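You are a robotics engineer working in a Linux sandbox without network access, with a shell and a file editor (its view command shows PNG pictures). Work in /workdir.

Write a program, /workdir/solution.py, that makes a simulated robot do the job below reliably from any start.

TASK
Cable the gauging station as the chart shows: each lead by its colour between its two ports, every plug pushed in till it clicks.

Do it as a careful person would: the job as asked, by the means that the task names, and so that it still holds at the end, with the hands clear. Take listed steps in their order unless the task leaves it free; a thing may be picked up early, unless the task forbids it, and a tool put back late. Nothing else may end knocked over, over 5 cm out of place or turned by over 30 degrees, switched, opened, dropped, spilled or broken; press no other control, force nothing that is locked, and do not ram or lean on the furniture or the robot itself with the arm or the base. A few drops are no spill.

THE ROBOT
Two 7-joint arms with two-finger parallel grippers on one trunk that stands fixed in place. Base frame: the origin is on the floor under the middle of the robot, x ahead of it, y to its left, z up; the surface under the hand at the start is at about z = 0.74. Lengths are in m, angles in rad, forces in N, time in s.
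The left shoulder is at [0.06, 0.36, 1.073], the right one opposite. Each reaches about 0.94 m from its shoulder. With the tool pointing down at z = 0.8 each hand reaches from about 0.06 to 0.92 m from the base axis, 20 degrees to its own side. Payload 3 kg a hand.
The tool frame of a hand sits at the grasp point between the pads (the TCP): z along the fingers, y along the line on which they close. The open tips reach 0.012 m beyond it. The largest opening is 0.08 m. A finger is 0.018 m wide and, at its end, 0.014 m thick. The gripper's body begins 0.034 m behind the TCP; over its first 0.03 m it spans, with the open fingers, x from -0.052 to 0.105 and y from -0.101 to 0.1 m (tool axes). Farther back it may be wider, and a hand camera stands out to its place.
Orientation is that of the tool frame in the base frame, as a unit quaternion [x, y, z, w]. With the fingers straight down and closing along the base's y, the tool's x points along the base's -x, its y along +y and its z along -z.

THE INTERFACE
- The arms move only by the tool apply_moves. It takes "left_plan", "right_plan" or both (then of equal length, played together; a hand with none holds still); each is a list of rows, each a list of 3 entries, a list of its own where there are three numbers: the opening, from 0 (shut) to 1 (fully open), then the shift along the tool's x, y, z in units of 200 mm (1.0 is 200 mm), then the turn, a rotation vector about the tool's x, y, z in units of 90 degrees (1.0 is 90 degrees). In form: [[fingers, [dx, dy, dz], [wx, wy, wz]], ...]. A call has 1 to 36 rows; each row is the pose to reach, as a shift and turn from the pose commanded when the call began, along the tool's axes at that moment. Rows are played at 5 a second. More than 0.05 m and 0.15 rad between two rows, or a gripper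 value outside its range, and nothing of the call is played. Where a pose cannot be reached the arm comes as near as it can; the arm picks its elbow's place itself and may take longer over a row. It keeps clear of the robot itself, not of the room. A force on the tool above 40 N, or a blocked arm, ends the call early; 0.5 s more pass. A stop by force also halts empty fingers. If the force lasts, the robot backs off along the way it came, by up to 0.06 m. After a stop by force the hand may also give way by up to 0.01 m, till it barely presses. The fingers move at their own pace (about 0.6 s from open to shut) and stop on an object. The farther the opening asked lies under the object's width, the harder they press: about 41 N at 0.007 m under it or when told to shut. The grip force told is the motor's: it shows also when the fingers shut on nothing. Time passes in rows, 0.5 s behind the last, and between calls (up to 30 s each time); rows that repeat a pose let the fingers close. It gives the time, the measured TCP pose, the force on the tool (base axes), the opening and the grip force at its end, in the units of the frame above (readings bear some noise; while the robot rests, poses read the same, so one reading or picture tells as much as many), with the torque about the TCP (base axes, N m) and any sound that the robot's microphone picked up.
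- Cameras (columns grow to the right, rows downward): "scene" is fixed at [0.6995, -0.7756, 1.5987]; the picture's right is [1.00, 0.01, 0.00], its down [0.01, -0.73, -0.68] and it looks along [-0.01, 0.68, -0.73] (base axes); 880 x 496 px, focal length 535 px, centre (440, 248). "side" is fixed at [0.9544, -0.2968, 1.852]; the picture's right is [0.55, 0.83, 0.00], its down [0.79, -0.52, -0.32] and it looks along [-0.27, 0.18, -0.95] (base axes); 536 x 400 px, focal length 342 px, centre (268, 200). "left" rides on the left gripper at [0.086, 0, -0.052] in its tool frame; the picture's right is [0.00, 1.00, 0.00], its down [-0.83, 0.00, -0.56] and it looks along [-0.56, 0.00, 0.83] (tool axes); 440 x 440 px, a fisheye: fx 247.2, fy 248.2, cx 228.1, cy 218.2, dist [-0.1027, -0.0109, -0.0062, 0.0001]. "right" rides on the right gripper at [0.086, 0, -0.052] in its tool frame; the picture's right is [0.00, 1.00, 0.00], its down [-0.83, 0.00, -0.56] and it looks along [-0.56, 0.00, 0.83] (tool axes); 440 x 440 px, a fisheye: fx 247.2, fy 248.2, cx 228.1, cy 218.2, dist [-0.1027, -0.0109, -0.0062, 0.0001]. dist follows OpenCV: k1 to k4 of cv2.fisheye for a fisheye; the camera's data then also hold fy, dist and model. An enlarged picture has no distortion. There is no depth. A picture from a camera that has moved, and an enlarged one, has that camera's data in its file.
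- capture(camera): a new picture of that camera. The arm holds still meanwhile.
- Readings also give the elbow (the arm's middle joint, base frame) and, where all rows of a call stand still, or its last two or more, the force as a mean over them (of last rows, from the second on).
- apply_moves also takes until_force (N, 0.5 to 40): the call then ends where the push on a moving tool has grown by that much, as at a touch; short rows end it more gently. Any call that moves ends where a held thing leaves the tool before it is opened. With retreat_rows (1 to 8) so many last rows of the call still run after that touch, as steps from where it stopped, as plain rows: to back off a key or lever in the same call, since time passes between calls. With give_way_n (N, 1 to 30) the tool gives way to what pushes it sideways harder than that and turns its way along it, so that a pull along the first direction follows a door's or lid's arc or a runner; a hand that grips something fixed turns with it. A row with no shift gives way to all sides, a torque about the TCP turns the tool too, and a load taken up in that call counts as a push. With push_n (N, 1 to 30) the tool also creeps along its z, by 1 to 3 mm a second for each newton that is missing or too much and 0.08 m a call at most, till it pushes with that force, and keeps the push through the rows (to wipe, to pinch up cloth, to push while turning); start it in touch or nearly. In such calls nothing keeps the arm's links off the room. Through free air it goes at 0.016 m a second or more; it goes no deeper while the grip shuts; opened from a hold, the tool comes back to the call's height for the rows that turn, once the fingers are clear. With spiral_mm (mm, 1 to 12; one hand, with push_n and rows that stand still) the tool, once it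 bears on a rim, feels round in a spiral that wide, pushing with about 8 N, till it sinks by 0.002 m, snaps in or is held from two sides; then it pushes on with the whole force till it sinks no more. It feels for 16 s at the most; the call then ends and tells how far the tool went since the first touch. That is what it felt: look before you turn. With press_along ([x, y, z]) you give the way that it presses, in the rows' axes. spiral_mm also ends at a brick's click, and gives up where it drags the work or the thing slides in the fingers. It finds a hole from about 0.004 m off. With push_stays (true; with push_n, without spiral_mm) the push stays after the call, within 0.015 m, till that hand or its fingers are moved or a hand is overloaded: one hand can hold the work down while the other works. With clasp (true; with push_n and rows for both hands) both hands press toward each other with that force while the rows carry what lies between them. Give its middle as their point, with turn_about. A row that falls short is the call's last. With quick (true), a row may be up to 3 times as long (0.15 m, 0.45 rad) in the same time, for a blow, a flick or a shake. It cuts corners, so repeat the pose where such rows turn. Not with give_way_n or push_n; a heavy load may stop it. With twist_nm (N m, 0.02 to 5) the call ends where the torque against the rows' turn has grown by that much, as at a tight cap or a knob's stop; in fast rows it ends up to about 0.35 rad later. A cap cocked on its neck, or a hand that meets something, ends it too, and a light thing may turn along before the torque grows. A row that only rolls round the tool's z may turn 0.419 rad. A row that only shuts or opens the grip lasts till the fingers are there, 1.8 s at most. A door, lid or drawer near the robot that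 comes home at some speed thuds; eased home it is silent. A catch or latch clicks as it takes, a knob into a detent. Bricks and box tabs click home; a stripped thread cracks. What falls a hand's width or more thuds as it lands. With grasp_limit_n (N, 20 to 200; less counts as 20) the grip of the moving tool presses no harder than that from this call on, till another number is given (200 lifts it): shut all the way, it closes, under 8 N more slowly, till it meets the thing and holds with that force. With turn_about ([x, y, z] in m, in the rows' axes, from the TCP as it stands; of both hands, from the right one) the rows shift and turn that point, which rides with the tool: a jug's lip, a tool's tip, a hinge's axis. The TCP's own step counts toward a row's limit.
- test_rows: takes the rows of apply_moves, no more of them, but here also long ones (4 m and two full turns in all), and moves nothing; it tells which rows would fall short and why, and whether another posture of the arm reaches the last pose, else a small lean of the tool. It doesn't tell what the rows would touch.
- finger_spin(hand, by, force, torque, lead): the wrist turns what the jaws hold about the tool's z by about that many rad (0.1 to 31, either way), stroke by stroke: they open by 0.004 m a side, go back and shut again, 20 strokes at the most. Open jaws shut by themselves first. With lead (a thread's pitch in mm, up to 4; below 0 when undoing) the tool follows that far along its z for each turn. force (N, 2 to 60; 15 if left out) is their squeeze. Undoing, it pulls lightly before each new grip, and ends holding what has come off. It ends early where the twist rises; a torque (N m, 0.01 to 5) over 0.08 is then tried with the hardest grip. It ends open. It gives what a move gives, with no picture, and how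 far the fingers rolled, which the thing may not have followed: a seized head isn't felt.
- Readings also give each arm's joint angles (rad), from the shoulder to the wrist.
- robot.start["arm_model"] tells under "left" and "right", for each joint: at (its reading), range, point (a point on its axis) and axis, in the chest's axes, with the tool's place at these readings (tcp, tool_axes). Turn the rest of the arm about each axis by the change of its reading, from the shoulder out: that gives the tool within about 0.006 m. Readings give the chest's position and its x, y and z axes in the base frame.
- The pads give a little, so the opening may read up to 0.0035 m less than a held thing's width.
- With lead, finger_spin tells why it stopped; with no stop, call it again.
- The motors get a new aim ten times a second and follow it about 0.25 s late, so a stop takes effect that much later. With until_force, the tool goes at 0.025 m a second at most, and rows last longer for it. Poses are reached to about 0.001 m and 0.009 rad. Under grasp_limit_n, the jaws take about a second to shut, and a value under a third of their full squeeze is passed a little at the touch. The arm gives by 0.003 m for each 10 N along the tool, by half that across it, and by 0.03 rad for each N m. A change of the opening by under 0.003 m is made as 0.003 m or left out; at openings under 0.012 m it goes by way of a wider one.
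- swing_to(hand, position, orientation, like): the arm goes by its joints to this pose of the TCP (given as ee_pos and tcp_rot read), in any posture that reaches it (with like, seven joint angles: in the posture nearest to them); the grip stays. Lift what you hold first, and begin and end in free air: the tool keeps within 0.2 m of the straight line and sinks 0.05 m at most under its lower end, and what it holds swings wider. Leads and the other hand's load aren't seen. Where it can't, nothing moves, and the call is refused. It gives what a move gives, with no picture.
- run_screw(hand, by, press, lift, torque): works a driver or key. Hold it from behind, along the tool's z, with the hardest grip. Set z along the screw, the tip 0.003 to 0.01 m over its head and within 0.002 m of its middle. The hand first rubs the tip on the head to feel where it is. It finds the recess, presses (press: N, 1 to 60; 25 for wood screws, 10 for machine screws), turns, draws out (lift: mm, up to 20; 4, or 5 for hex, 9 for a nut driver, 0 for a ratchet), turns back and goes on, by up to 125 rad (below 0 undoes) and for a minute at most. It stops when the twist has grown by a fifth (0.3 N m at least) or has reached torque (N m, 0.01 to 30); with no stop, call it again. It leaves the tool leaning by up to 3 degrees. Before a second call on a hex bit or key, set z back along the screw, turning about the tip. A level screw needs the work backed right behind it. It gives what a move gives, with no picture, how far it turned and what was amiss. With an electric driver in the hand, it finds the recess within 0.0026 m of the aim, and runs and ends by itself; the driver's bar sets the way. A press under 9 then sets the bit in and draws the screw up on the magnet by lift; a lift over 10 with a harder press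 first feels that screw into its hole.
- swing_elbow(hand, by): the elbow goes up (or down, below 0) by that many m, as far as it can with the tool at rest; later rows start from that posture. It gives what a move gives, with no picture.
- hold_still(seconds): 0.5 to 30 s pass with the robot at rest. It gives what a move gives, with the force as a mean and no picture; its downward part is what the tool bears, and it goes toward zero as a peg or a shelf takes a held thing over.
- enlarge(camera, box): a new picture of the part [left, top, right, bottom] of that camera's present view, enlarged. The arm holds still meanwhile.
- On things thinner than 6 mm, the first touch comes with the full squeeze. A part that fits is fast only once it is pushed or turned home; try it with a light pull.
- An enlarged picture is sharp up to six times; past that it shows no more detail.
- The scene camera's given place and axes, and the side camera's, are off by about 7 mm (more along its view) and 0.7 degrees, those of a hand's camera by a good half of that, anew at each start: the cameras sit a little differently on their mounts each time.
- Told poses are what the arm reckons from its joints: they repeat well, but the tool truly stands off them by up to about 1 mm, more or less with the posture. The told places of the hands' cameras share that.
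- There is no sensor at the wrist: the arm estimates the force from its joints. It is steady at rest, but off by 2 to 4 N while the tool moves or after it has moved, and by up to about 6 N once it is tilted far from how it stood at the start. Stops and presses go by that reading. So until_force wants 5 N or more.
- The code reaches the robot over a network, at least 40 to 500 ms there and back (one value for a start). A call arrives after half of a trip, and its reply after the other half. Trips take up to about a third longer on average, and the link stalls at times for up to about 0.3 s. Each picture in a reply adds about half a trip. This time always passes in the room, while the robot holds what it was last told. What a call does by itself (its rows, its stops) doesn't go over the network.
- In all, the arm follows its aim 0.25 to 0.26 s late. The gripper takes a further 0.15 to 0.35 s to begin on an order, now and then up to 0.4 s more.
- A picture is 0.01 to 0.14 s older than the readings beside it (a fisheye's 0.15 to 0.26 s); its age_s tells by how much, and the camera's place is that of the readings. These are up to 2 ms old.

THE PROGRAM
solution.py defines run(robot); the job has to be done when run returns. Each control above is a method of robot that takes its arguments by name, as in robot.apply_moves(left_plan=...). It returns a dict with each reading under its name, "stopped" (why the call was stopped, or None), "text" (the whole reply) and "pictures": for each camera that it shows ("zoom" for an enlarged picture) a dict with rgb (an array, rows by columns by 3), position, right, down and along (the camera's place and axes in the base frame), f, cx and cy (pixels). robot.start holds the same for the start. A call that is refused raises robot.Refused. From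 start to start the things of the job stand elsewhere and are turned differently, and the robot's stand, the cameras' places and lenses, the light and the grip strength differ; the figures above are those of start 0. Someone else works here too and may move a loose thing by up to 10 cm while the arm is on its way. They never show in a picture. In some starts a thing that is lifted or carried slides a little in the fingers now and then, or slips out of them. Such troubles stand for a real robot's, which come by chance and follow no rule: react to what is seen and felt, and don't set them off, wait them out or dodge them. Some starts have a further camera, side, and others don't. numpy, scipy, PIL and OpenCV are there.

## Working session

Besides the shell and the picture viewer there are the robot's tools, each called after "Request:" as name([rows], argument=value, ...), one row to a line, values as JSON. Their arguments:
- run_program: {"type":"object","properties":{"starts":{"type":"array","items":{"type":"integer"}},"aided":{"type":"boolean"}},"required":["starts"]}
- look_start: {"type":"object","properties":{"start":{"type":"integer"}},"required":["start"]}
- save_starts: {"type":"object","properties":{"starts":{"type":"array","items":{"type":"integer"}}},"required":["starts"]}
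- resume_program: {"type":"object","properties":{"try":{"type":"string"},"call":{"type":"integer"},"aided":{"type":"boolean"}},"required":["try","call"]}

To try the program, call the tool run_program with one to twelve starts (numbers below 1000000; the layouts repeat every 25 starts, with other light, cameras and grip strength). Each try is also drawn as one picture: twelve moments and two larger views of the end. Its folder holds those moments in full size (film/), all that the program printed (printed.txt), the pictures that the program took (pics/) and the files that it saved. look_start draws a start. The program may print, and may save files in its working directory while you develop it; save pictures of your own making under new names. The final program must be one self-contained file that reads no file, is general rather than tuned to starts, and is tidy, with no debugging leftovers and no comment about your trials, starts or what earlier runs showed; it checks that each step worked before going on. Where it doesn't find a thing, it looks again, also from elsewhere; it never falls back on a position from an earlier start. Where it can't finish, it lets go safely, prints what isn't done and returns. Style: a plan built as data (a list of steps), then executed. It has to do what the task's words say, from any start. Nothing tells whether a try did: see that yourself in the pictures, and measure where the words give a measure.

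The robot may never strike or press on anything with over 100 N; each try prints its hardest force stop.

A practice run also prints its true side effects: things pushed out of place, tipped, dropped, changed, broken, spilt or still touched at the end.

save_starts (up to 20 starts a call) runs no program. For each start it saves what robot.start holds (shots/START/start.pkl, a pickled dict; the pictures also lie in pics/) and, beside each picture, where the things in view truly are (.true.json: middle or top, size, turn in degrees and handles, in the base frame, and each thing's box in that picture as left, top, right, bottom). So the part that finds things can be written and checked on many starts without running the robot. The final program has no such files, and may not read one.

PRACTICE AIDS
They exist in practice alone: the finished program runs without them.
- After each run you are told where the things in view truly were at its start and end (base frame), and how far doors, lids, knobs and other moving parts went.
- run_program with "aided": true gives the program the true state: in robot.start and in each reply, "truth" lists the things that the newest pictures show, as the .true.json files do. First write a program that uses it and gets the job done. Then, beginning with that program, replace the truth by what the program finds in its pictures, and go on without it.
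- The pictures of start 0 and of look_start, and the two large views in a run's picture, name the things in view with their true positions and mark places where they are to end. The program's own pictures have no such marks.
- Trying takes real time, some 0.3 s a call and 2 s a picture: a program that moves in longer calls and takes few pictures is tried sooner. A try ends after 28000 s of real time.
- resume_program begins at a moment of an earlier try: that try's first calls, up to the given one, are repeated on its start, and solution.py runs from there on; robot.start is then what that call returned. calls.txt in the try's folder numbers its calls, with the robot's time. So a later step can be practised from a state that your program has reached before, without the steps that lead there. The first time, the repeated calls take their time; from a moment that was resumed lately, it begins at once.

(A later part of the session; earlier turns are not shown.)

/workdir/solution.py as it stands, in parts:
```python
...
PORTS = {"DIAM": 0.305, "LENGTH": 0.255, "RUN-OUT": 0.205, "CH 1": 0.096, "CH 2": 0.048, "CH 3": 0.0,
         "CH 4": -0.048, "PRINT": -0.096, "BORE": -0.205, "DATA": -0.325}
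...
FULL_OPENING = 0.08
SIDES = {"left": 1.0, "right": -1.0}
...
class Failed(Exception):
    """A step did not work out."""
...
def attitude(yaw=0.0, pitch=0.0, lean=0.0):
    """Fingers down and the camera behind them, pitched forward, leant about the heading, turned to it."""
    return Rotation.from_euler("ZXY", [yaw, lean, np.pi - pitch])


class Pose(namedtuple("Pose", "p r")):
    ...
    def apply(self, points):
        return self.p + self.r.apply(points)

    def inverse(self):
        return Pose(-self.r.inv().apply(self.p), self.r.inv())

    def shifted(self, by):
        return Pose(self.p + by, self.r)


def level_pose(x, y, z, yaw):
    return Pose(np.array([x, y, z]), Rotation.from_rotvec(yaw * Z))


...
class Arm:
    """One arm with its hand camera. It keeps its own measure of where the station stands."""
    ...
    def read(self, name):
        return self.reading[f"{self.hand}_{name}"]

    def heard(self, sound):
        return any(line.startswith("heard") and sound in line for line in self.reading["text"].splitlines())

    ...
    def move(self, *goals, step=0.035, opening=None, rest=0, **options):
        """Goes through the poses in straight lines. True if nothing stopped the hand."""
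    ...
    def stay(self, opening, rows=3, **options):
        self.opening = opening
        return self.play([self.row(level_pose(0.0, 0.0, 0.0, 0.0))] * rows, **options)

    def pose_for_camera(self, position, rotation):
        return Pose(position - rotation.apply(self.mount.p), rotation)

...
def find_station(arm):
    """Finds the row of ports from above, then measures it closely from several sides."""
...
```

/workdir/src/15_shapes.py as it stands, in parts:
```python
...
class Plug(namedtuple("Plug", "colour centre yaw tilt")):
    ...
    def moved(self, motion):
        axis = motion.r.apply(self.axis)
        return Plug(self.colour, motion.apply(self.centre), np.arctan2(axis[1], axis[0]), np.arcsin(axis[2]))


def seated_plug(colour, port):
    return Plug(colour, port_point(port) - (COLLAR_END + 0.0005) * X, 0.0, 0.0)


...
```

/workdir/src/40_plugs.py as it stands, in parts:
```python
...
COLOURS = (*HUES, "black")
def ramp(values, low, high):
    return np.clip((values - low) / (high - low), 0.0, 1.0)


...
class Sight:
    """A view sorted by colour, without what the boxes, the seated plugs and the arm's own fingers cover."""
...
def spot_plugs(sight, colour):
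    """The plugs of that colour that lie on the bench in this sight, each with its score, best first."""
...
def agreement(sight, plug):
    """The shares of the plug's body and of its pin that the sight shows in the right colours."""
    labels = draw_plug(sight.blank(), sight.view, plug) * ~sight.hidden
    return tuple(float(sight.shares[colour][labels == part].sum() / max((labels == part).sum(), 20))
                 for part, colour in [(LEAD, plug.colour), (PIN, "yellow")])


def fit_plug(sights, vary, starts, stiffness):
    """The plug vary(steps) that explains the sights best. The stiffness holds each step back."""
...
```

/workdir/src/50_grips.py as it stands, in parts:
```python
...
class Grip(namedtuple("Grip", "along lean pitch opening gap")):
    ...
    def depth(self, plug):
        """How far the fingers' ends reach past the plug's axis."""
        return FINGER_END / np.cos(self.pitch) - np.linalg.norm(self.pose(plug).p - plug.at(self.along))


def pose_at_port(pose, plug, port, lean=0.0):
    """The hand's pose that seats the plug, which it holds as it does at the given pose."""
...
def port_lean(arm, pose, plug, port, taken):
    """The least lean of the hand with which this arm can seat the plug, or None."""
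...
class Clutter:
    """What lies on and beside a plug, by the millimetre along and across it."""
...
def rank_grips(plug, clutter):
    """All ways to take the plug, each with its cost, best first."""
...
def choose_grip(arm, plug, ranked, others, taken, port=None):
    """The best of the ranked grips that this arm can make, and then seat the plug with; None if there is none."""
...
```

```bash
cd /workdir && cat > src/70_job.py <<'EOF'
# ------------------------------------------------------------------------------------------------- the job

Step = namedtuple("Step", "colour port")
Pick = namedtuple("Pick", "step arm plug")

CARRY_HEIGHT, CLEAR_OF_BOXES = 0.075, -0.115
HELD_OPENING = (0.0115, 0.0158)


def shade(plug, port):
    """How much a cord that runs from this port would be in the way of the plug."""
    return np.exp(-((plug.centre[1] - PORTS[port]) / 0.045) ** 2) * (1.0 + 3.0 * ramp(plug.centre[0], -0.13, -0.09))


class Job:
    def __init__(self, robot):
        self.arms = {hand: Arm(robot, hand, self.listen) for hand in SIDES}
        self.arm = None
        self.seated = {}
        self.loose = []
        self.doubt = False

    def listen(self, arm):
        self.doubt |= arm.heard("pop")

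    # Getting about

    def park(self, arm):
        if not arm.parked:
            self.rise(arm)
            arm.move(arm.station.inverse() @ Pose(np.array([0.42, arm.side * 0.5, 1.08]), attitude()))
            arm.parked = True

    def use(self, arm):
        for other in self.arms.values():
            if other is not arm:
                self.park(other)
        self.arm = arm
        return arm

    def rise(self, arm):
        """Takes the hand up and away from the boxes."""
        pose = arm.pose
        if pose.p[2] < 0.16:
            up = pose.shifted(max(0.085 - pose.p[2], 0.0) * Z)
            arm.move(up, Pose(np.array([min(pose.p[0], -0.08), pose.p[1], 0.17]), pose.r), step=0.02)

    def locate(self, hand):
        find_station(self.use(self.arms[hand]))

    # Looking

    def sight(self, view, **options):
        return Sight(view, self.arm, [seated_plug(colour, port) for port, colour in self.seated.items()], **options)

    def spot(self, sight):
        """The loose plugs in a sight, each with its score."""
        return [(score, plug) for colour in COLOURS if self.missing(colour) for score, plug in spot_plugs(sight, colour)
                if plug.centre[0] < -0.006]

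    def missing(self, colour):
        return 2 - list(self.seated.values()).count(colour)

    def survey(self):
        """Finds the loose plugs, from more places while some are missing."""
        arm, found = self.arm, []
        self.rise(arm)
        for x, y in [(-0.12, 0.14), (-0.12, -0.12), (-0.15, 0.33), (-0.15, -0.3), (-0.25, 0.15), (-0.25, -0.1), (-0.07, 0.0)]:
            target = np.array([x, arm.side * y, 0.0])
            arm.move(arm.pose_for_camera(target + [-0.04, 0.0, 0.34], attitude(pitch=-0.26)), opening=FULL_OPENING, rest=2)
            sight = self.sight(arm.look(target, 0.19))
            found += [(score, plug, sight) for score, plug in self.spot(sight)]
            kept = []
            for score, plug, sight in sorted(found, key=lambda item: -item[0]):
                if (sum(other.colour == plug.colour for _, other, _ in kept) < self.missing(plug.colour)
                        and all(np.linalg.norm(other.centre - plug.centre) > 0.012 for _, other, _ in kept)):
                    kept.append((score, plug, sight))
            if sum(score > 0.62 for score, _, _ in kept) == sum(map(self.missing, COLOURS)):
                break
        self.loose = [plug for _, plug, _ in kept]
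        return [(plug, sight) for _, plug, sight in kept]

    def next_pick(self, plan):
        """The step, arm and plug that are easiest now and least in the way of the rest."""
        options = []
        for plug, sight in self.survey():
            ranked = rank_grips(plug, Clutter(sight, plug))
            urgency = sum(shade(plug, step.port) for step in plan)
            for step, arm in product([step for step in plan if step.colour == plug.colour], self.arms.values()):
                choice = choose_grip(arm, plug, ranked, self.loose, self.seated, step.port)
                if choice:
                    harm = sum(shade(other, step.port) for other in self.loose if other is not plug)
                    options.append((choice[0] + harm - 0.3 * urgency + 0.4 * (arm is not self.arm), Pick(step, arm, plug)))
        if not options:
            raise Failed("no plug can be taken")
        return min(options, key=lambda option: option[0])[1]

    def look_down_on(self, plug):
        """Measures the plug from above."""
        arm = self.arm
        arm.move(arm.pose_for_camera(plug.centre + [-0.01, 0.0, 0.25], attitude(pitch=-0.3)), rest=2)
        sight = self.sight(arm.look(plug.centre, 0.085))
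        found = [other for _, other in self.spot(sight)]
        same = [other for other in found if other.colour == plug.colour and np.linalg.norm(other.centre - plug.centre) < 0.015]
        if not same:
            raise Failed("the plug has moved")
        return fit_lying([sight], same[0]), sight, found

    # Handling a plug

    def take(self, plug, port):
        arm = self.arm
        plug, top, others = self.look_down_on(plug)
        choice = choose_grip(arm, plug, rank_grips(plug, Clutter(top, plug)), others, self.seated, port)
        if not choice:
            raise Failed("no room for the fingers")
        grip = choice[1]
        above = grip.pose(plug) @ level_pose(0.0, 0.0, -0.05, 0.0)
        arm.move(Pose(np.array([min(above.p[0], -0.09), above.p[1], 0.15]), above.r), opening=FULL_OPENING)
        arm.move(above, step=0.02, rest=2)
        near = self.sight(arm.look(plug.centre, 0.055))
        plug = fit_lying([top, near], plug)
        if agreement(near, plug)[0] < 0.7 * agreement(top, plug)[0]:
            raise Failed("the plug has moved")
        goal = grip.pose(plug)
        arm.stay(grip.opening)
        if arm.move(goal @ level_pose(0.0, 0.0, -0.012, 0.0), step=0.003, until_force=7):
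            arm.move(goal, step=0.0011, until_force=6)
        if (arm.pose.inverse().apply(plug.at(grip.along)))[2] > FINGER_END + 0.001:
            raise Failed("the fingers met something")
        arm.stay(0.0, rows=4)
        held = plug.moved(arm.pose.inverse())
        self.check_hold()
        return plug, grip

    def check_hold(self):
        if not HELD_OPENING[0] < self.arm.read("opening") < HELD_OPENING[1]:
            raise Failed("the fingers don't hold the plug")

    def carry(self, *goals):
        if not self.arm.move(*goals, step=0.005, until_force=12):
            raise Failed("the lead is caught or has slipped")
        self.check_hold()

    def plug_in(self, plug, port):
        arm = self.arm
        plug, grip = self.take(plug, port)
        grasped = arm.pose
        lean = port_lean(arm, grasped, plug, port, self.seated) or 0.0
        lifted = grasped.shifted(0.035 * Z)
        back = Pose(np.array([min(lifted.p[0], CLEAR_OF_BOXES), lifted.p[1], CARRY_HEIGHT]), lifted.r)
        self.carry(lifted, back)
        for attempt in range(4):
            self.carry(pose_at_port(grasped, plug, port, lean).shifted([-0.105, 0.0, 0.025]))
            arm.stay(0.0, rows=2)
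            plug = plug.moved(arm.pose @ grasped.inverse())
            grasped = arm.pose
            sight = Sight(arm.look(plug.at(0.0), 0.04), arm, boxes=[])
            plug = fit_held(sight, plug, grasped)
            seat = pose_at_port(grasped, plug, port, lean)
            self.carry(seat.shifted([-0.03, 0.0, 0.012]), seat.shifted(-0.024 * X))
            arm.move(seat.shifted(-0.0155 * X), step=0.0015, until_force=6)
            arm.stay(0.0, push_n=20, spiral_mm=4, press_along=arm.pose.r.inv().apply(X).tolist())
            if arm.heard("snap"):
                self.seated[port] = plug.colour
                arm.stay(0.026)
                return
            arm.move(arm.pose.shifted(-0.025 * X), step=0.004)
        raise Failed("the plug did not click")

    def let_go(self):
        """Lays down what the hand may hold, and opens it."""
        arm = self.arm
        if arm.opening == 0.0 and arm.read("opening") > 0.001 and arm.pose.p[2] > 0.025:
            pose = arm.pose
            arm.move(Pose(np.array([min(pose.p[0], -0.14), pose.p[1], pose.p[2]]), pose.r), step=0.005, until_force=12)
            arm.move(arm.pose.shifted((0.018 - arm.pose.p[2]) * Z), step=0.002, until_force=6)
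        if arm.opening == 0.0:
            arm.stay(0.026)

    def connect(self, plan):
        for _ in range(3 * len(plan)):
            if not plan:
                return
            try:
                pick = self.next_pick(plan)
                self.use(pick.arm)
                self.plug_in(pick.plug, pick.step.port)
                plan.remove(pick.step)
            except Failed as failure:
                print(f"Trying again: {failure}.")
                self.let_go()


WIRING = {"red": ("DIAM", "CH 3"), "yellow": ("LENGTH", "CH 1"), "blue": ("RUN-OUT", "CH 2"),
          "green": ("BORE", "CH 4"), "black": ("DATA", "PRINT")}


def run(robot):
    job = Job(robot)
    job.locate("right")
    job.locate("left")
    plan = [Step(colour, port) for colour, ports in WIRING.items() for port in ports]
    job.connect(plan)
    for arm in job.arms.values():
        job.park(arm)
    for step in plan:
        print(f"Not done: the {step.colour} lead is not in {step.port}.")
EOF
cat >> src/40_plugs.py <<'EOF'
def fit_lying(sights, plug):
    """Fits a plug that lies on the bench; with several sights also how high and how tilted it lies."""
    def vary(steps):
        along, across, yaw, height, tilt = np.r_[steps, 0.0, 0.0][:5]
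        return Plug(plug.colour, plug.at(0.001 * along, 0.001 * across) + 0.001 * height * Z,
                    plug.yaw + 0.03 * yaw, plug.tilt + 0.03 * tilt)

    stiffness = np.array([1e-4, 1e-4, 1e-4, 2e-3, 2e-3])[:3 if len(sights) == 1 else 5]
    return fit_plug(sights, vary, [0 * stiffness], stiffness)


def fit_held(sight, plug, pose):
    """Fits a plug that may have slid or turned between the fingers of a hand at this pose."""
    def vary(steps):
        slide = Pose(0.001 * steps[:3] * [2.0, 0.5, 1.0], Rotation.from_rotvec([0.0, 0.03 * steps[3], 0.01 * steps[4]]))
        return plug.moved(pose @ slide @ pose.inverse())

    starts = [[along, 0, depth, tilt, 0] for along in range(-8, 9, 2) for depth in (-3, 0, 3) for tilt in range(-12, 13, 4)]
    return fit_plug([sight], vary, starts, np.array([1e-4, 1e-3, 3e-4, 3e-4, 1e-3]))


EOF
cat > dev_log.py <<'EOF'


# ---- development wrapper
import pickle,time,traceback,functools
_run=run
LOG=[]
def _mm(v): return '['+' '.join('%.1f'%(1000*x) for x in v)+']'
def _pl(p): return '%s%s y%.0f t%.1f'%(p.colour,_mm(p.centre),np.degrees(p.yaw),np.degrees(p.tilt))
def run(robot):
    G=globals(); state={'calls':0,'truth':None,'job':None}
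    out=open('trace.txt','w')
    def say(*a): print('%d'%state['calls'],*a,file=out,flush=True)
    G['say']=say
    class R:
        def __getattr__(s,n):
            f=getattr(robot,n)
            if not callable(f) or n=='Refused': return f
            def g(*a,**k):
                r=f(*a,**k); state['calls']+=1
                if r.get('truth'): state['truth']=r['truth']
                h=[l for l in r['text'].splitlines() if l.startswith('heard') or 'first touch' in l]
                if r.get('stopped') or h:
                    hand='left' if 'left_plan' in k else 'right'
                    say('   !',r.get('stopped') or '',' '.join(h)[:150],'F',np.round(r.get(hand+'_contact_force',[0]),0))
                return r
            return g
    ov=Arm.view_of; ol=Arm.look
    def look(s,t,r):
        v=ol(s,t,r); job=state['job']
        import inspect
        tag=inspect.stack()[1].function
        LOG.append(dict(tag=tag,call=state['calls'],hand=s.hand,png=cv2.imencode('.png',v.rgb)[1],cam=(v.pose.p,v.pose.r.as_quat()),focal=v.focal,centre=v.centre,
            pose=(s.pose.p,s.pose.r.as_quat()),opening=s.read('opening'),seated=dict(job.seated),station=(s.station.p,s.station.r.as_quat()),truth=state['truth'],fits=[]))
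        return v
    Arm.look=look
    def truth_of(p):
        if not state['truth']: return ''
        st=state['job'].arm.station.inverse(); tr=state['truth']; tr=tr['things'] if isinstance(tr,dict) else tr
        c=[(np.linalg.norm(st.apply(t['centre'])-p.centre),t) for t in tr if t['name']==p.colour+' plug']
        if not c: return ''
        t=min(c,key=lambda x:x[0])[1]
        return 'err'+_mm(p.centre-st.apply(t['centre']))+' tilt %s'%t.get('tilt')
    def wrapf(name,fmt):
        f=G[name]
        def g(*a,**k):
            r=f(*a,**k); fmt(r,*a,**k); return r
        G[name]=g
    def wrapm(name,fmt,before=None):
        if not hasattr(Job,name): return
        f=getattr(Job,name)
        def g(*a,**k):
            if before: before(*a,**k)
            try: r=f(*a,**k)
            except Failed as e:
                if not getattr(e,'said',0): say('  FAILED in',name,e,'op %.1f'%(1000*a[0].arm.read('opening')),_mm(a[0].arm.pose.p)); e.said=1
                raise
            if fmt: fmt(r,*a,**k)
            return r
        setattr(Job,name,g)
    def f_ly(r,sights,plug):
        LOG[-1]['fits'].append(tuple(r)); say('  fit%d'%len(sights),_pl(r),'agree',np.round(agreement(sights[-1],r),2),truth_of(r))
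    def f_held(r,sight,plug,pose):
        LOG[-1]['fits'].append(tuple(r)); LOG[-1]['prior']=tuple(plug); say('  held d',_mm(r.centre-plug.centre),'tip',_mm(r.at(TIP)-plug.at(TIP)),'t%.1f'%np.degrees(r.tilt),'agree',np.round(agreement(sight,r),2),truth_of(r))
    wrapf('fit_lying',f_ly); wrapf('fit_held',f_held)
    oi=Job.__init__
    def init(s,r): oi(s,r); state['job']=s
    Job.__init__=init
    def f_sv(r,job,*a): LOG[-1]['fits']+=[tuple(p) for p in job.loose]
    wrapm('survey',f_sv)
    wrapm('next_pick',lambda r,job,*a: say('PICK',[x if not isinstance(x,(Arm,Plug)) else (x.hand if isinstance(x,Arm) else _pl(x)) for x in r],'loose',len(job.loose),'t',round(job.arm.reading['clock'])))
    def f_take(r,job,*a,**k):
        plug,g=r[:2]; say('  grip s%.0f lean%.0f pitch%.0f op%.0f gap%.1f depth%.1f'%(1000*g.along,np.degrees(g.lean),np.degrees(g.pitch),1000*g.opening,1000*g.gap,1000*g.depth(plug)),'off',_mm(job.arm.pose.p-g.pose(plug).p),'op %.1f'%(1000*job.arm.read('opening')))
    wrapm('take',f_take)
    for n in ['plug_in','sweep','shift','carry','push_home','inspect','look_down_on']: wrapm(n,None)
    G.get('dev_more',lambda *a:None)(say,wrapf,wrapm)
    t0=time.time()
    try: _run(R())
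    except Exception: traceback.print_exc(); say(traceback.format_exc())
    finally:
        pickle.dump(LOG,open('log.pkl','wb'))
        print('seated',len(state['job'].seated),'calls',state['calls'],'real',round(time.time()-t0))
EOF
cat > build.sh <<'EOF'
#!/bin/bash
cd /workdir; cat src/*.py ${1:+$1} > solution.py; python -m py_compile solution.py && python -m pyflakes solution.py 2>/dev/null | head
EOF
chmod +x build.sh; ./build.sh dev_log.py; echo built
```

```text
built
```

Request:
run_program(starts=[0], aided=true)

```text
start 0: the program ran to its end; ended at 573 s after 255 calls; force stops 0; side effects: none; picture: runs/009_start0/film.png
truly, at the start (base frame, m): red lead middle [0.627, 0.198, 0.743]; red plug middle [0.579, 0.06, 0.747], turned 22.0 degrees; red plug middle [0.617, 0.079, 0.747], turned 24.0 degrees; yellow lead middle [0.711, 0.324, 0.743]; yellow plug middle [0.694, 0.174, 0.747], turned -1.0 degrees; yellow plug middle [0.736, 0.175, 0.747], turned -1.0 degrees; blue lead middle [0.551, 0.351, 0.743]; blue plug middle [0.565, 0.2, 0.747], turned 11.0 degrees; blue plug middle [0.606, 0.21, 0.747], turned 9.0 degrees; green lead middle [0.579, -0.189, 0.743]; green plug middle [0.564, -0.038, 0.747], turned -5.0 degrees; green plug middle [0.606, -0.04, 0.747], turned -5.0 degrees; black lead middle [0.696, -0.242, 0.743]; black plug middle [0.695, -0.09, 0.747], turned -10.0 degrees; black plug middle [0.737, -0.096, 0.747], turned -10.0 degrees
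truly, at the end (base frame, m): red lead middle [0.679, 0.218, 0.76]; red plug middle [0.76, 0.335, 0.774], turned 22.0 degrees; red plug middle [0.76, 0.03, 0.774], turned 5.0 degrees; yellow lead middle [0.684, 0.271, 0.755]; yellow plug middle [0.76, 0.285, 0.774], turned -34.0 degrees; yellow plug middle [0.76, 0.126, 0.773], turned -76.0 degrees; blue lead middle [0.63, 0.159, 0.756]; blue plug middle [0.76, 0.235, 0.774], turned -18.0 degrees; blue plug middle [0.76, 0.078, 0.774], turned 46.0 degrees; green lead middle [0.615, -0.096, 0.756]; green plug middle [0.76, -0.018, 0.774], turned 89.0 degrees; green plug middle [0.76, -0.175, 0.774], turned 66.0 degrees; black lead middle [0.641, -0.179, 0.756]; black plug middle [0.76, -0.295, 0.774], turned -91.0 degrees; black plug middle [0.76, -0.066, 0.774], turned -88.0 degrees
seated 10 calls 255 real 327
```

View /workdir/runs/009_start0/film.png

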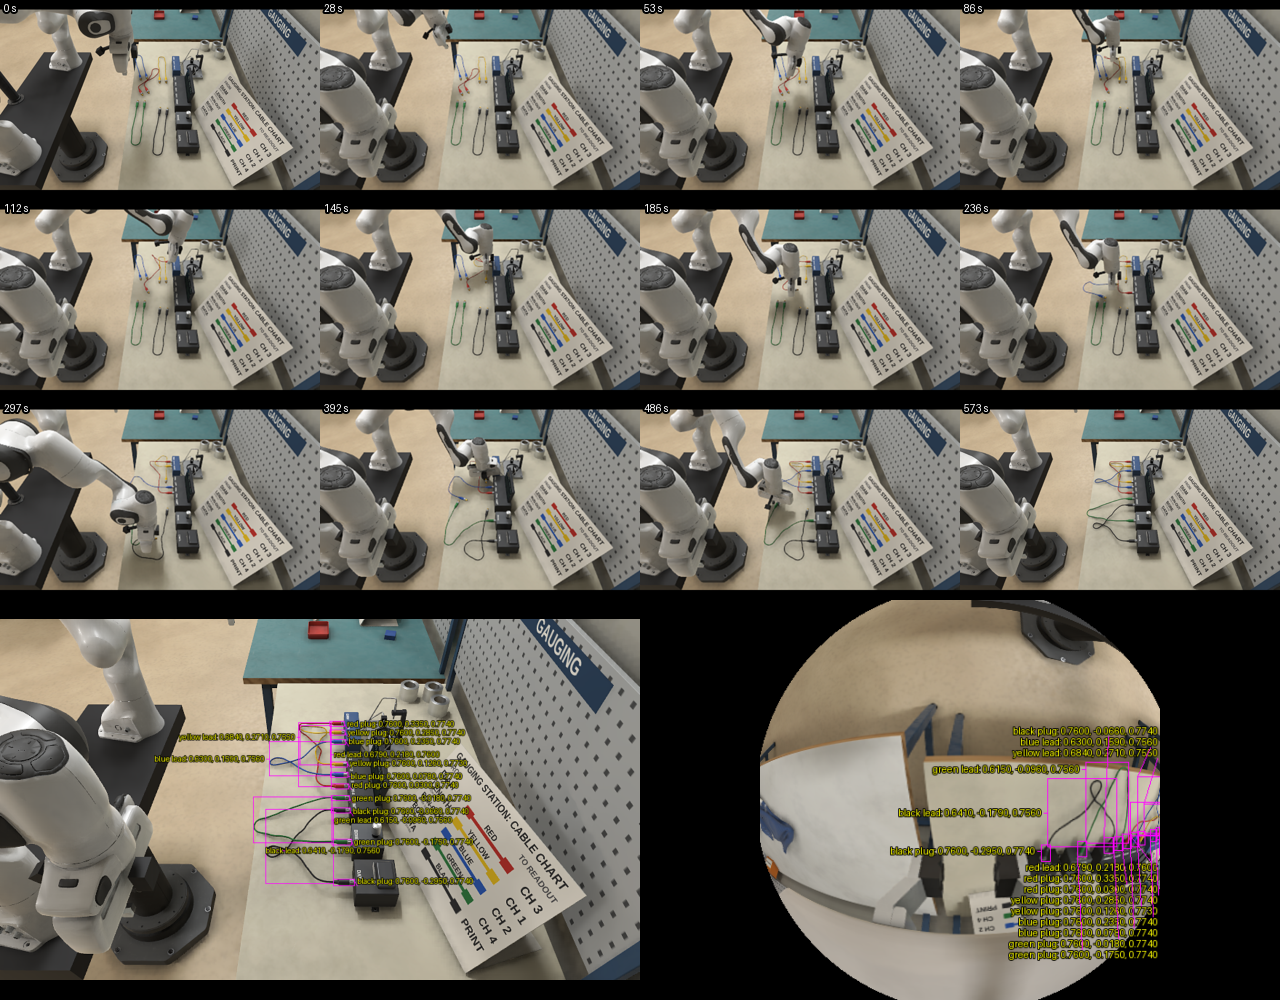

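```bash
cd /workdir && cat runs/009_start0/trace.txt | cut -c1-170; ls runs/009_start0/film
```

```text
32 PICK [Step(colour='red', port='DIAM'), 'left', 'red[-199.7 28.3 7.2] y-64 t0.0'] loose 10 t 49
34   fit1 red[-200.8 30.0 7.2] y-64 t0.0 agree [0.96 0.85] err[0.8 -0.0 -0.2] tilt 90
37   fit2 red[-200.5 29.9 8.9] y-64 t-1.2 agree [0.97 0.78] err[1.0 -0.2 1.5] tilt 90
41   grip s-5 lean0 pitch0 op26 gap1.5 depth7.0 off [-0.0 0.5 0.4] op 13.7
46   held d [-5.5 0.8 3.3] tip [-5.5 0.5 2.7] t-1.1 agree [0.93 0.33] err[-4.6 0.6 4.0] tilt 91
48    ! stopped in row 6 (left hand): the force on the tool changed by as much as was asked; the commanded pose now lies on the row's line, as far along as the tool got  
49    ! stopped in row 3 (left hand): it sank and bears again, or is held from two sides; the commanded pose is now the measured one the left tool went since the first to
55 PICK [Step(colour='yellow', port='LENGTH'), 'left', 'yellow[-84.9 143.4 7.2] y-92 t0.0'] loose 9 t 108
57   fit1 yellow[-85.5 143.6 7.2] y-92 t0.0 agree [0.97 0.85] err[1.1 -0.5 -0.2] tilt 90
60   fit2 yellow[-85.2 143.7 8.6] y-93 t-1.0 agree [0.97 0.76] err[1.4 -0.4 1.2] tilt 90
64   grip s-11 lean0 pitch0 op26 gap1.5 depth7.0 off [0.5 -0.3 1.2] op 14.1
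68   held d [-0.7 1.3 1.9] tip [-0.7 1.1 1.5] t-0.9 agree [0.95 0.27] err[-1.7 -0.0 3.0] tilt 91
71    ! stopped in row 3 (left hand): it sank and bears again, or is held from two sides; the commanded pose is now the measured one the left tool went since the first to
77 PICK [Step(colour='red', port='CH 3'), 'left', 'red[-156.1 72.2 7.2] y-74 t0.0'] loose 8 t 158
79   fit1 red[-156.5 74.3 7.2] y-74 t0.0 agree [0.96 0.81] err[1.1 -0.8 -0.2] tilt 90
82   fit2 red[-156.5 74.4 9.0] y-74 t-1.7 agree [0.97 0.81] err[1.1 -0.7 1.6] tilt 90
86   grip s-5 lean0 pitch0 op26 gap1.5 depth7.0 off [0.2 -0.3 -0.6] op 14.1
90   held d [-0.4 0.8 0.7] tip [-0.4 0.5 0.5] t-0.2 agree [0.96 0.43] err[-0.5 -0.5 2.3] tilt 92
93    ! stopped in row 3 (left hand): it sank and bears again, or is held from two sides; the commanded pose is now the measured one the left tool went since the first to
99 PICK [Step(colour='blue', port='CH 2'), 'left', 'blue[-174.0 180.0 7.2] y-77 t0.0'] loose 7 t 206
101   fit1 blue[-173.7 179.4 7.2] y-77 t0.0 agree [0.94 0.82] err[1.0 -0.7 -0.2] tilt 90
104   fit2 blue[-173.5 179.4 7.9] y-77 t-0.9 agree [0.97 0.81] err[1.1 -0.6 0.5] tilt 90
108   grip s-5 lean0 pitch0 op26 gap1.5 depth6.3 off [-0.2 -0.4 -0.2] op 14.1
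112   held d [-1.4 0.7 2.4] tip [-1.4 0.5 2.1] t-0.4 agree [0.96 0.37] err[-0.9 -0.3 2.0] tilt 92
115    ! stopped in row 3 (left hand): it sank and bears again, or is held from two sides; the commanded pose is now the measured one the left tool went since the first t
121 PICK [Step(colour='black', port='DATA'), 'right', 'black[-84.8 -120.2 7.2] y83 t0.0'] loose 6 t 256
124   fit1 black[-84.4 -119.8 7.2] y83 t0.0 agree [0.93 0.74] err[0.4 0.2 -1.0] tilt 90
127   fit2 black[-84.6 -119.5 7.7] y83 t0.4 agree [0.97 0.66] err[0.3 0.5 -0.6] tilt 90
130    ! stopped in row 11 (right hand): the force on the tool changed by as much as was asked; the commanded pose now lies on the row's line, as far along as the tool go
131   grip s-14 lean-8 pitch0 op26 gap0.0 depth3.8 off [0.5 -0.0 1.1] op 14.1
136   held d [0.8 0.3 -0.0] tip [0.8 0.8 0.2] t0.2 agree [0.96 0.47] err[2.3 0.7 -0.8] tilt 89
139    ! stopped in row 3 (right hand): it sank and bears again, or is held from two sides; the commanded pose is now the measured one the right tool went since the first
145 PICK [Step(colour='green', port='BORE'), 'right', 'green[-173.2 -67.1 7.2] y87 t0.0'] loose 5 t 316
147   fit1 green[-173.0 -68.8 7.2] y87 t0.0 agree [0.93 0.8 ] err[0.7 1.0 -1.0] tilt 90
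150   fit2 green[-173.2 -68.6 8.4] y87 t0.7 agree [0.92 0.83] err[0.6 1.2 0.2] tilt 90
154   grip s-5 lean-0 pitch0 op26 gap1.5 depth6.8 off [0.5 0.4 -0.3] op 13.7
158   held d [-0.0 0.0 0.0] tip [-0.0 0.0 -0.3] t-0.5 agree [0.9  0.58] err[0.4 0.2 0.2] tilt 90
161    ! stopped in row 3 (right hand): it sank and bears again, or is held from two sides; the commanded pose is now the measured one the right tool went since the first
167 PICK [Step(colour='yellow', port='CH 1'), 'left', 'yellow[-43.0 145.5 7.2] y-94 t0.0'] loose 4 t 366
170   fit1 yellow[-43.5 144.3 7.2] y-94 t0.0 agree [0.97 0.85] err[1.1 -0.8 -0.2] tilt 90
173   fit2 yellow[-43.4 144.5 9.1] y-94 t-2.4 agree [0.97 0.83] err[1.2 -0.6 1.7] tilt 90
177   grip s-5 lean10 pitch0 op26 gap0.0 depth4.3 off [-0.5 0.1 0.5] op 14.1
181   held d [-2.3 0.2 2.2] tip [-2.3 0.2 2.0] t-0.2 agree [0.94 0.61] err[-2.4 -0.5 2.8] tilt 93
184    ! stopped in row 3 (left hand): it sank and bears again, or is held from two sides; the commanded pose is now the measured one the left tool went since the first t
190 PICK [Step(colour='blue', port='RUN-OUT'), 'left', 'blue[-184.8 -24.0 7.2] y-24 t0.0'] loose 3 t 421
192   fit1 blue[-185.6 -23.7 7.2] y-24 t0.0 agree [0.95 0.83] err[2.0 -0.8 -0.2] tilt 90
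195   fit2 blue[-185.7 -23.5 8.5] y-25 t-1.6 agree [0.97 0.83] err[1.8 -0.5 1.1] tilt 90
199   grip s4 lean0 pitch0 op26 gap1.5 depth6.6 off [0.2 0.2 0.8] op 13.7
204   held d [-1.7 1.2 1.2] tip [-1.7 1.2 0.8] t-0.9 agree [0.96 0.51] err[0.1 0.1 1.5] tilt 91
207    ! stopped in row 3 (left hand): it sank and bears again, or is held from two sides; the commanded pose is now the measured one the left tool went since the first t
213 PICK [Step(colour='green', port='CH 4'), 'left', 'green[-217.9 -69.8 7.2] y70 t0.0'] loose 2 t 472
215   fit1 green[-217.7 -69.5 7.2] y70 t0.0 agree [0.92 0.67] err[0.8 0.5 -0.2] tilt 90
218   fit2 green[-217.9 -69.5 8.1] y70 t-0.8 agree [0.94 0.69] err[0.6 0.5 0.7] tilt 90
222   grip s-5 lean-0 pitch0 op26 gap1.5 depth6.6 off [-0.4 -0.4 0.9] op 13.7
226   held d [-0.4 1.1 0.5] tip [-0.4 1.3 0.6] t0.2 agree [0.93 0.35] err[1.4 0.5 0.9] tilt 91
229    ! stopped in row 3 (left hand): it sank and bears again, or is held from two sides; the commanded pose is now the measured one the left tool went since the first t
235 PICK [Step(colour='black', port='PRINT'), 'right', 'black[-43.8 -130.3 7.2] y78 t0.0'] loose 1 t 520
238   fit1 black[-43.6 -129.8 7.2] y78 t0.0 agree [0.86 0.61] err[0.3 1.3 -1.0] tilt 90
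241   fit2 black[-43.8 -130.1 7.9] y78 t0.3 agree [0.98 0.68] err[0.1 1.0 -0.3] tilt 90
245   grip s-11 lean-12 pitch0 op26 gap0.0 depth2.3 off [-0.2 -0.1 0.8] op 14.1
249   held d [0.7 0.8 -0.2] tip [0.7 1.4 -0.5] t-0.6 agree [0.9  0.62] err[1.9 0.3 -0.4] tilt 90
252    ! stopped in row 3 (right hand): it sank and bears again, or is held from two sides; the commanded pose is now the measured one the right tool went since the first
00_0s.png
01_28s.png
02_53s.png
03_86s.png
04_112s.png
05_145s.png
06_185s.png
07_236s.png
08_297s.png
09_392s.png
10_486s.png
11_573s.png
```

```bash
cd /workdir && python - <<'EOF'
p='dev_log.py'
s=open(p).read()
s=s.replace("""say('   !',r.get('stopped') or '',' '.join(h)[:150],'F',np.round(r.get(hand+'_contact_force',[0]),0))""",
"""import re
                    st=re.sub(r'; the commanded.*|stopped in | \\((left|right) hand\\)','',r.get('stopped') or '').replace('the force on the tool changed by as much as was asked','touch').replace('it sank and bears again, or is held from two sides','sank')
                    hh=' '.join(re.sub(r'the (left|right) tool went since the first touch','went',l)[:60] for l in h)
                    say('   !',st[:110],hh,'F',np.round(r.get(hand+'_contact_force',[0]),0))""")
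s=s.replace("say('PICK',[x if not isinstance(x,(Arm,Plug)) else (x.hand if isinstance(x,Arm) else _pl(x)) for x in r]","say('PICK',*[(x[1] if isinstance(x,Step) else getattr(x,'__name__',x)) if not isinstance(x,(Arm,Plug)) else (x.hand if isinstance(x,Arm) else _pl(x)) for x in r]")
open(p,'w').write(s)
EOF
cat > summ.py <<'EOF'
import sys,glob,re
for d in sorted(glob.glob(f'/workdir/runs/{sys.argv[1]}*'),key=lambda d:(d[:18],int(d.split('start')[-1]))):
    try: L=open(d+'/trace.txt').read().splitlines()
    except: print(d,'no trace'); continue
    print('==',d.split('/')[-1],'picks',sum('PICK' in l for l in L),'snaps',sum('snap' in l for l in L))
    blocks=[[]]
    for l in L:
        if 'PICK' in l: blocks.append([])
        blocks[-1].append(l)
    n=0
    for b in blocks:
        t='\n'.join(b)
        odd='FAILED' in t or 'pop' in t or 'Error' in t or 'NOTE' in t or t.count('held d')>1 or ('PICK' in t and 'snap' not in t) or any('!' in l and 'touch' not in l and 'sank' not in l for l in b)
        if odd:
            for l in b:
                if 'fit1' in l or ('fit2' in l and len(sys.argv)<3): continue
                n+=1
                if n<=int(sys.argv[3] if len(sys.argv)>3 else 16): print(re.sub(r' +',' ',l)[:150])
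EOF
./build.sh dev_log.py
```

```text
(no output)
```

Request:
run_program(starts=[1,2,3,4,5,7], aided=true)

```text
start 1: the program ran to its end; ended at 939 s after 400 calls; force stops 1, the hardest at 40 N; side effects: none; picture: runs/010_start1/film.png
truly, at the start (base frame, m): red lead middle [0.663, 0.199, 0.743]; red plug middle [0.634, 0.051, 0.747], turned -7.0 degrees; red plug middle [0.675, 0.049, 0.747], turned -3.0 degrees; yellow lead middle [0.681, 0.305, 0.747]; yellow plug middle [0.66, 0.145, 0.747], turned 5.0 degrees; yellow plug middle [0.71, 0.17, 0.747], turned -9.0 degrees; blue lead middle [0.667, 0.326, 0.744]; blue plug middle [0.564, 0.213, 0.747], turned -35.0 degrees; blue plug middle [0.602, 0.191, 0.748], turned 52.0 degrees; green lead middle [0.521, -0.27, 0.74]; green plug middle [0.571, -0.127, 0.747], turned 57.0 degrees; green plug middle [0.608, -0.146, 0.747], turned 175.0 degrees; black lead middle [0.647, -0.184, 0.743]; black plug middle [0.698, -0.041, 0.747], turned -31.0 degrees; black plug middle [0.736, -0.061, 0.747], turned -31.0 degrees
truly, at the end (base frame, m): red lead middle [0.683, 0.204, 0.764]; red plug middle [0.76, 0.03, 0.774], turned -23.0 degrees; red plug middle [0.76, 0.335, 0.774], turned -101.0 degrees; yellow lead middle [0.637, 0.253, 0.757]; yellow plug middle [0.76, 0.126, 0.774], turned -44.0 degrees; yellow plug middle [0.76, 0.285, 0.773], turned 88.0 degrees; blue lead middle [0.626, 0.157, 0.757]; blue plug middle [0.76, 0.235, 0.774], turned -136.0 degrees; blue plug middle [0.76, 0.078, 0.774], turned 132.0 degrees; green lead middle [0.627, -0.094, 0.754]; green plug middle [0.76, -0.175, 0.774], turned -18.0 degrees; green plug middle [0.759, -0.018,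 0.774], turned 99.0 degrees; black lead middle [0.642, -0.178, 0.757]; black plug middle [0.76, -0.295, 0.774], turned -91.0 degrees; black plug middle [0.76, -0.066, 0.774], turned -92.0 degrees
Trying again: the lead is caught or has slipped.
Trying again: the plug did not click.
Trying again: the fingers met something.
Trying again: the fingers met something.
Trying again: the plug did not click.
seated 10 calls 400 real 541

start 2: the program ran to its end; ended at 558 s after 253 calls; force stops 0; side effects: none; picture: runs/010_start2/film.png
truly, at the start (base frame, m): red lead middle [0.634, 0.248, 0.744]; red plug middle [0.614, 0.096, 0.747], turned 11.0 degrees; red plug middle [0.654, 0.106, 0.747], turned 12.0 degrees; yellow lead middle [0.74, 0.259, 0.743]; yellow plug middle [0.7, 0.116, 0.747], turned -16.0 degrees; yellow plug middle [0.74, 0.106, 0.747], turned -16.0 degrees; blue lead middle [0.64, 0.376, 0.743]; blue plug middle [0.571, 0.242, 0.747], turned -22.0 degrees; blue plug middle [0.61, 0.228, 0.747], turned -21.0 degrees; green lead middle [0.654, -0.13, 0.743]; green plug middle [0.687, -0.021, 0.747], turned 17.0 degrees; green plug middle [0.727, -0.008, 0.747], turned 15.0 degrees; black lead middle [0.712, -0.291, 0.743]; black plug middle [0.676, -0.144, 0.747], turned 0.0 degrees; black plug middle [0.718, -0.14, 0.747], turned 3.0 degrees
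truly, at the end (base frame, m): red lead middle [0.647, 0.186, 0.759]; red plug middle [0.76, 0.03, 0.774], turned 101.0 degrees; red plug middle [0.76, 0.335, 0.774], turned 154.0 degrees; yellow lead middle [0.631, 0.224, 0.755]; yellow plug middle [0.76, 0.285, 0.774], turned -85.0 degrees; yellow plug middle [0.76, 0.126, 0.774], turned -89.0 degrees; blue lead middle [0.627, 0.162, 0.756]; blue plug middle [0.76, 0.235, 0.774], turned 91.0 degrees; blue plug middle [0.76, 0.078, 0.774], turned 121.0 degrees; green lead middle [0.634, -0.091, 0.756]; green plug middle [0.759, -0.175, 0.775], turned -76.0 degrees; green plug middle [0.76, -0.018, 0.774], turned -89.0 degrees; black lead middle [0.639, -0.179, 0.757]; black plug middle [0.76, -0.294, 0.774], turned -77.0 degrees; black plug middle [0.76, -0.066, 0.774], turned -86.0 degrees
seated 10 calls 253 real 320

start 3: the program ran to its end; ended at 56 s after 40 calls; force stops 0; side effects: none; picture: runs/010_start3/film.png
truly, at the start (base frame, m): red lead middle [0.632, 0.209, 0.747]; red plug middle [0.637, 0.056, 0.747], turned 22.0 degrees; red plug middle [0.675, 0.074, 0.747], turned 21.0 degrees; yellow lead middle [0.746, 0.361, 0.744]; yellow plug middle [0.704, 0.222, 0.747], turned -21.0 degrees; yellow plug middle [0.744, 0.209, 0.747], turned -23.0 degrees; blue lead middle [0.664, 0.278, 0.743]; blue plug middle [0.573, 0.158, 0.747], turned -33.0 degrees; blue plug middle [0.609, 0.138, 0.747], turned -37.0 degrees; green lead middle [0.585, -0.231, 0.743]; green plug middle [0.584, -0.08, 0.747], turned -10.0 degrees; green plug middle [0.626, -0.085, 0.747], turned -10.0 degrees; black lead middle [0.75, -0.164, 0.743]; black plug middle [0.698, -0.034, 0.747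], turned 29.0 degrees; black plug middle [0.734, -0.012, 0.747], turned 29.0 degrees
truly, at the end (base frame, m): red lead middle [0.632, 0.209, 0.747]; red plug middle [0.637, 0.056, 0.747], turned 22.0 degrees; red plug middle [0.675, 0.074, 0.747], turned 21.0 degrees; yellow lead middle [0.746, 0.361, 0.744]; yellow plug middle [0.704, 0.222, 0.747], turned -21.0 degrees; yellow plug middle [0.744, 0.209, 0.747], turned -23.0 degrees; blue lead middle [0.664, 0.278, 0.743]; blue plug middle [0.573, 0.158, 0.747], turned -33.0 degrees; blue plug middle [0.609, 0.138, 0.747], turned -37.0 degrees; green lead middle [0.585, -0.231, 0.743]; green plug middle [0.584, -0.08, 0.747], turned -10.0 degrees; green plug middle [0.626, -0.085, 0.747], turned -10.0 degrees; black lead middle [0.75, -0.164, 0.743]; black plug middle [0.698, -0.034, 0.747], turned 29.0 degrees; black plug middle [0.734, -0.012, 0.747], turned 29.0 degrees
Traceback (most recent call last):
  File "solution.py", line 978, in run
    try: _run(R())
         ~~~~^^^^^
  File "solution.py", line 894, in run
    job.connect(plan)
    ~~~~~~~~~~~^^^^^^
  File "solution.py", line 878, in connect
    self.plug_in(pick.plug, pick.step.port)
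    ~~~~~~~~~~~~^^^^^^^^^^^^^^^^^^^^^^^^^^^
  File "solution.py", line 954, in g
    try: r=f(*a,**k)
           ~^^^^^^^^
  File "solution.py", line 837, in plug_in
    plug, grip = self.take(plug, port)
                 ~~~~~~~~~^^^^^^^^^^^^
  File "solution.py", line 954, in g
    try: r=f(*a,**k)
           ~^^^^^^^^
  File "solution.py", line 817, in take
    if arm.move(goal @ level_pose(0.0, 0.0, -0.012, 0.0), step=0.003, until_force=7):
       ~~~~~~~~^^^^^^^^^^^^^^^^^^^^^^^^^^^^^^^^^^^^^^^^^^^^^^^^^^^^^^^^^^^^^^^^^^^^^
  File "solution.py", line 239, in move
    if not self.play([self.row(back @ pose) for pose in path[first:first + self.ROWS]], **options):
           ~~~~~~~~~^^^^^^^^^^^^^^^^^^^^^^^^^^^^^^^^^^^^^^^^^^^^^^^^^^^^^^^^^^^^^^^^^^^^^^^^^^^^^^
  File "solution.py", line 217, in play
    self.reading = self.robot.apply_moves(**{f"{self.hand}_plan": rows}, **options)
                   ~~~~~~~~~~~~~~~~~~~~~~^^^^^^^^^^^^^^^^^^^^^^^^^^^^^^^^^^^^^^^^^^
  File "solution.py", line 917, in g
    r=f(*a,**k); state['calls']+=1
Refused: row 1 steps farther than a row can; nothing moved
seated 0 calls 39 real 30

start 4: the program ran to its end; ended at 614 s after 278 calls; force stops 0; side effects: none; picture: runs/010_start4/film.png
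truly, at the start (base frame, m): red lead middle [0.699, 0.078, 0.748]; red plug middle [0.619, -0.048, 0.747], turned -29.0 degrees; red plug middle [0.657, -0.066, 0.747], turned -26.0 degrees; yellow lead middle [0.656, 0.184, 0.743]; yellow plug middle [0.677, 0.035, 0.747], turned 10.0 degrees; yellow plug middle [0.718, 0.046, 0.747], turned 15.0 degrees; blue lead middle [0.542, 0.223, 0.743]; blue plug middle [0.567, 0.074, 0.747], turned 15.0 degrees; blue plug middle [0.607, 0.087, 0.747], turned 15.0 degrees; green lead middle [0.589, -0.316, 0.743]; green plug middle [0.587, -0.165, 0.747], turned -10.0 degrees; green plug middle [0.629, -0.171, 0.747], turned -10.0 degrees; black lead middle [0.675, -0.296, 0.743]; black plug middle [0.687, -0.146, 0.747], turned -15.0 degrees; black plug middle [0.728, -0.155, 0.747], turned -15.0 degrees
truly, at the end (base frame, m): red lead middle [0.67, 0.245, 0.752]; red plug middle [0.586, 0.091, 0.75], turned -78.0 degrees; red plug middle [0.76, 0.235, 0.774], turned -171.0 degrees; yellow lead middle [0.632, 0.127, 0.757]; yellow plug middle [0.76, 0.185, 0.775], turned 160.0 degrees; yellow plug middle [0.76, 0.026, 0.774], turned 90.0 degrees; blue lead middle [0.54, 0.222, 0.743]; blue plug middle [0.565, 0.073, 0.747], turned 18.0 degrees; blue plug middle [0.608, 0.086, 0.747], turned -145.0 degrees; green lead middle [0.616, -0.196, 0.756]; green plug middle [0.76, -0.118, 0.774], turned 104.0 degrees; green plug middle [0.76, -0.275, 0.775], turned 17.0 degrees; black lead middle [0.643, -0.28, 0.756]; black plug middle [0.76, -0.395, 0.774], turned -90.0 degrees; black plug middle [0.76, -0.166, 0.774], turned -90.0 degrees
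Trying again: no plug can be taken.
Trying again: no plug can be taken.
Trying again: no plug can be taken.
Trying again: no plug can be taken.
Trying again: no plug can be taken.
Trying again: no plug can be taken.
Trying again: no plug can be taken.
Trying again: no plug can be taken.
Trying again: no plug can be taken.
Trying again: no plug can be taken.
Trying again: no plug can be taken.
Trying again: no plug can be taken.
Trying again: no plug can be taken.
Trying again: no plug can be taken.
Trying again: no plug can be taken.
Trying again: no plug can be taken.
Trying again: no plug can be taken.
Trying again: no plug can be taken.
Trying again: no plug can be taken.
Trying again: no plug can be taken.
Trying again: no plug can be taken.
Trying again: no plug can be taken.
Trying again: no plug can be taken.
Not done: the red lead is not in CH 3.
Not done: the blue lead is not in RUN-OUT.
Not done: the blue lead is not in CH 2.
seated 7 calls 278 real 342

start 5: the program ran to its end; ended at 597 s after 264 calls; force stops 0; side effects: none; picture: runs/010_start5/film.png
truly, at the start (base frame, m): red lead middle [0.65, 0.275, 0.747]; red plug middle [0.57, 0.155, 0.747], turned -29.0 degrees; red plug middle [0.607, 0.135, 0.747], turned -31.0 degrees; yellow lead middle [0.689, 0.378, 0.743]; yellow plug middle [0.657, 0.23, 0.747], turned -7.0 degrees; yellow plug middle [0.699, 0.227, 0.747], turned -8.0 degrees; blue lead middle [0.62, 0.403, 0.743]; blue plug middle [0.563, 0.263, 0.747], turned -17.0 degrees; blue plug middle [0.604, 0.253, 0.747], turned -31.0 degrees; green lead middle [0.656, -0.023, 0.743]; green plug middle [0.691, 0.093, 0.747], turned 9.0 degrees; green plug middle [0.733, 0.101, 0.747], turned 7.0 degrees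; black lead middle [0.71, -0.192, 0.743]; black plug middle [0.668, -0.047, 0.747], turned 5.0 degrees; black plug middle [0.71, -0.041, 0.747], turned 5.0 degrees
truly, at the end (base frame, m): red lead middle [0.638, 0.301, 0.766]; red plug middle [0.76, 0.13, 0.774], turned 90.0 degrees; red plug middle [0.76, 0.435, 0.775], turned 171.0 degrees; yellow lead middle [0.617, 0.316, 0.755]; yellow plug middle [0.76, 0.226, 0.774], turned -177.0 degrees; yellow plug middle [0.76, 0.385, 0.774], turned 89.0 degrees; blue lead middle [0.616, 0.252, 0.753]; blue plug middle [0.76, 0.178, 0.773], turned -1.0 degrees; blue plug middle [0.76, 0.335, 0.773], turned -1.0 degrees; green lead middle [0.635, -0.001, 0.756]; green plug middle [0.76, -0.075, 0.774], turned -91.0 degrees; green plug middle [0.76, 0.083, 0.774], turned -92.0 degrees; black lead middle [0.639, -0.078, 0.756]; black plug middle [0.76, -0.194, 0.774], turned 33.0 degrees; black plug middle [0.76, 0.034, 0.774], turned -89.0 degrees
Trying again: the lead is caught or has slipped.
seated 10 calls 264 real 332

start 7: the program ran to its end; ended at 62 s after 40 calls; force stops 0; side effects: none; picture: runs/010_start7/film.png
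truly, at the start (base frame, m): red lead middle [0.616, 0.204, 0.744]; red plug middle [0.676, 0.073, 0.747], turned 36.0 degrees; red plug middle [0.714, 0.081, 0.747], turned 30.0 degrees; yellow lead middle [0.752, 0.312, 0.743]; yellow plug middle [0.706, 0.172, 0.747], turned -22.0 degrees; yellow plug middle [0.745, 0.159, 0.747], turned -22.0 degrees; blue lead middle [0.558, 0.214, 0.744]; blue plug middle [0.547, 0.065, 0.747], turned 4.0 degrees; blue plug middle [0.59, 0.065, 0.747], turned 2.0 degrees; green lead middle [0.58, -0.306, 0.743]; green plug middle [0.591, -0.155, 0.748], turned 73.0 degrees; green plug middle [0.632, -0.164, 0.747], turned -15.0 degrees; black lead middle [0.557, -0.209, 0.743]; black plug middle [0.606, -0.066, 0.747], turned -30.0 degrees; black plug middle [0.643, -0.085, 0.747], turned -30.0 degrees
truly, at the end (base frame, m): red lead middle [0.616, 0.204, 0.744]; red plug middle [0.676, 0.073, 0.747], turned 36.0 degrees; red plug middle [0.714, 0.081, 0.747], turned 30.0 degrees; yellow lead middle [0.752, 0.312, 0.743]; yellow plug middle [0.706, 0.172, 0.747], turned -22.0 degrees; yellow plug middle [0.745, 0.159, 0.747], turned -22.0 degrees; blue lead middle [0.558, 0.214, 0.744]; blue plug middle [0.547, 0.065, 0.747], turned 4.0 degrees; blue plug middle [0.59, 0.065, 0.747], turned 2.0 degrees; green lead middle [0.58, -0.306, 0.743]; green plug middle [0.591, -0.155, 0.748], turned 73.0 degrees; green plug middle [0.632, -0.164, 0.747], turned -15.0 degrees; black lead middle [0.557, -0.209, 0.743]; black plug middle [0.606, -0.066, 0.747], turned -30.0 degrees; black plug middle [0.643, -0.085, 0.747], turned -30.0 degrees; cable chart middle [1.044, -0.247, 0.873], turned -101.0 degrees
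Traceback (most recent call last):
  File "solution.py", line 978, in run
    try: _run(R())
         ~~~~^^^^^
  File "solution.py", line 894, in run
    job.connect(plan)
    ~~~~~~~~~~~^^^^^^
  File "solution.py", line 878, in connect
    self.plug_in(pick.plug, pick.step.port)
    ~~~~~~~~~~~~^^^^^^^^^^^^^^^^^^^^^^^^^^^
  File "solution.py", line 954, in g
    try: r=f(*a,**k)
           ~^^^^^^^^
  File "solution.py", line 837, in plug_in
    plug, grip = self.take(plug, port)
                 ~~~~~~~~~^^^^^^^^^^^^
  File "solution.py", line 954, in g
    try: r=f(*a,**k)
           ~^^^^^^^^
  File "solution.py", line 817, in take
    if arm.move(goal @ level_pose(0.0, 0.0, -0.012, 0.0), step=0.003, until_force=7):
       ~~~~~~~~^^^^^^^^^^^^^^^^^^^^^^^^^^^^^^^^^^^^^^^^^^^^^^^^^^^^^^^^^^^^^^^^^^^^^
  File "solution.py", line 239, in move
    if not self.play([self.row(back @ pose) for pose in path[first:first + self.ROWS]], **options):
           ~~~~~~~~~^^^^^^^^^^^^^^^^^^^^^^^^^^^^^^^^^^^^^^^^^^^^^^^^^^^^^^^^^^^^^^^^^^^^^^^^^^^^^^
  File "solution.py", line 217, in play
    self.reading = self.robot.apply_moves(**{f"{self.hand}_plan": rows}, **options)
                   ~~~~~~~~~~~~~~~~~~~~~~^^^^^^^^^^^^^^^^^^^^^^^^^^^^^^^^^^^^^^^^^^
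  File "solution.py", line 917, in g
    r=f(*a,**k); state['calls']+=1
Refused: row 1 steps farther than a row can; nothing moved
seated 0 calls 39 real 32
```

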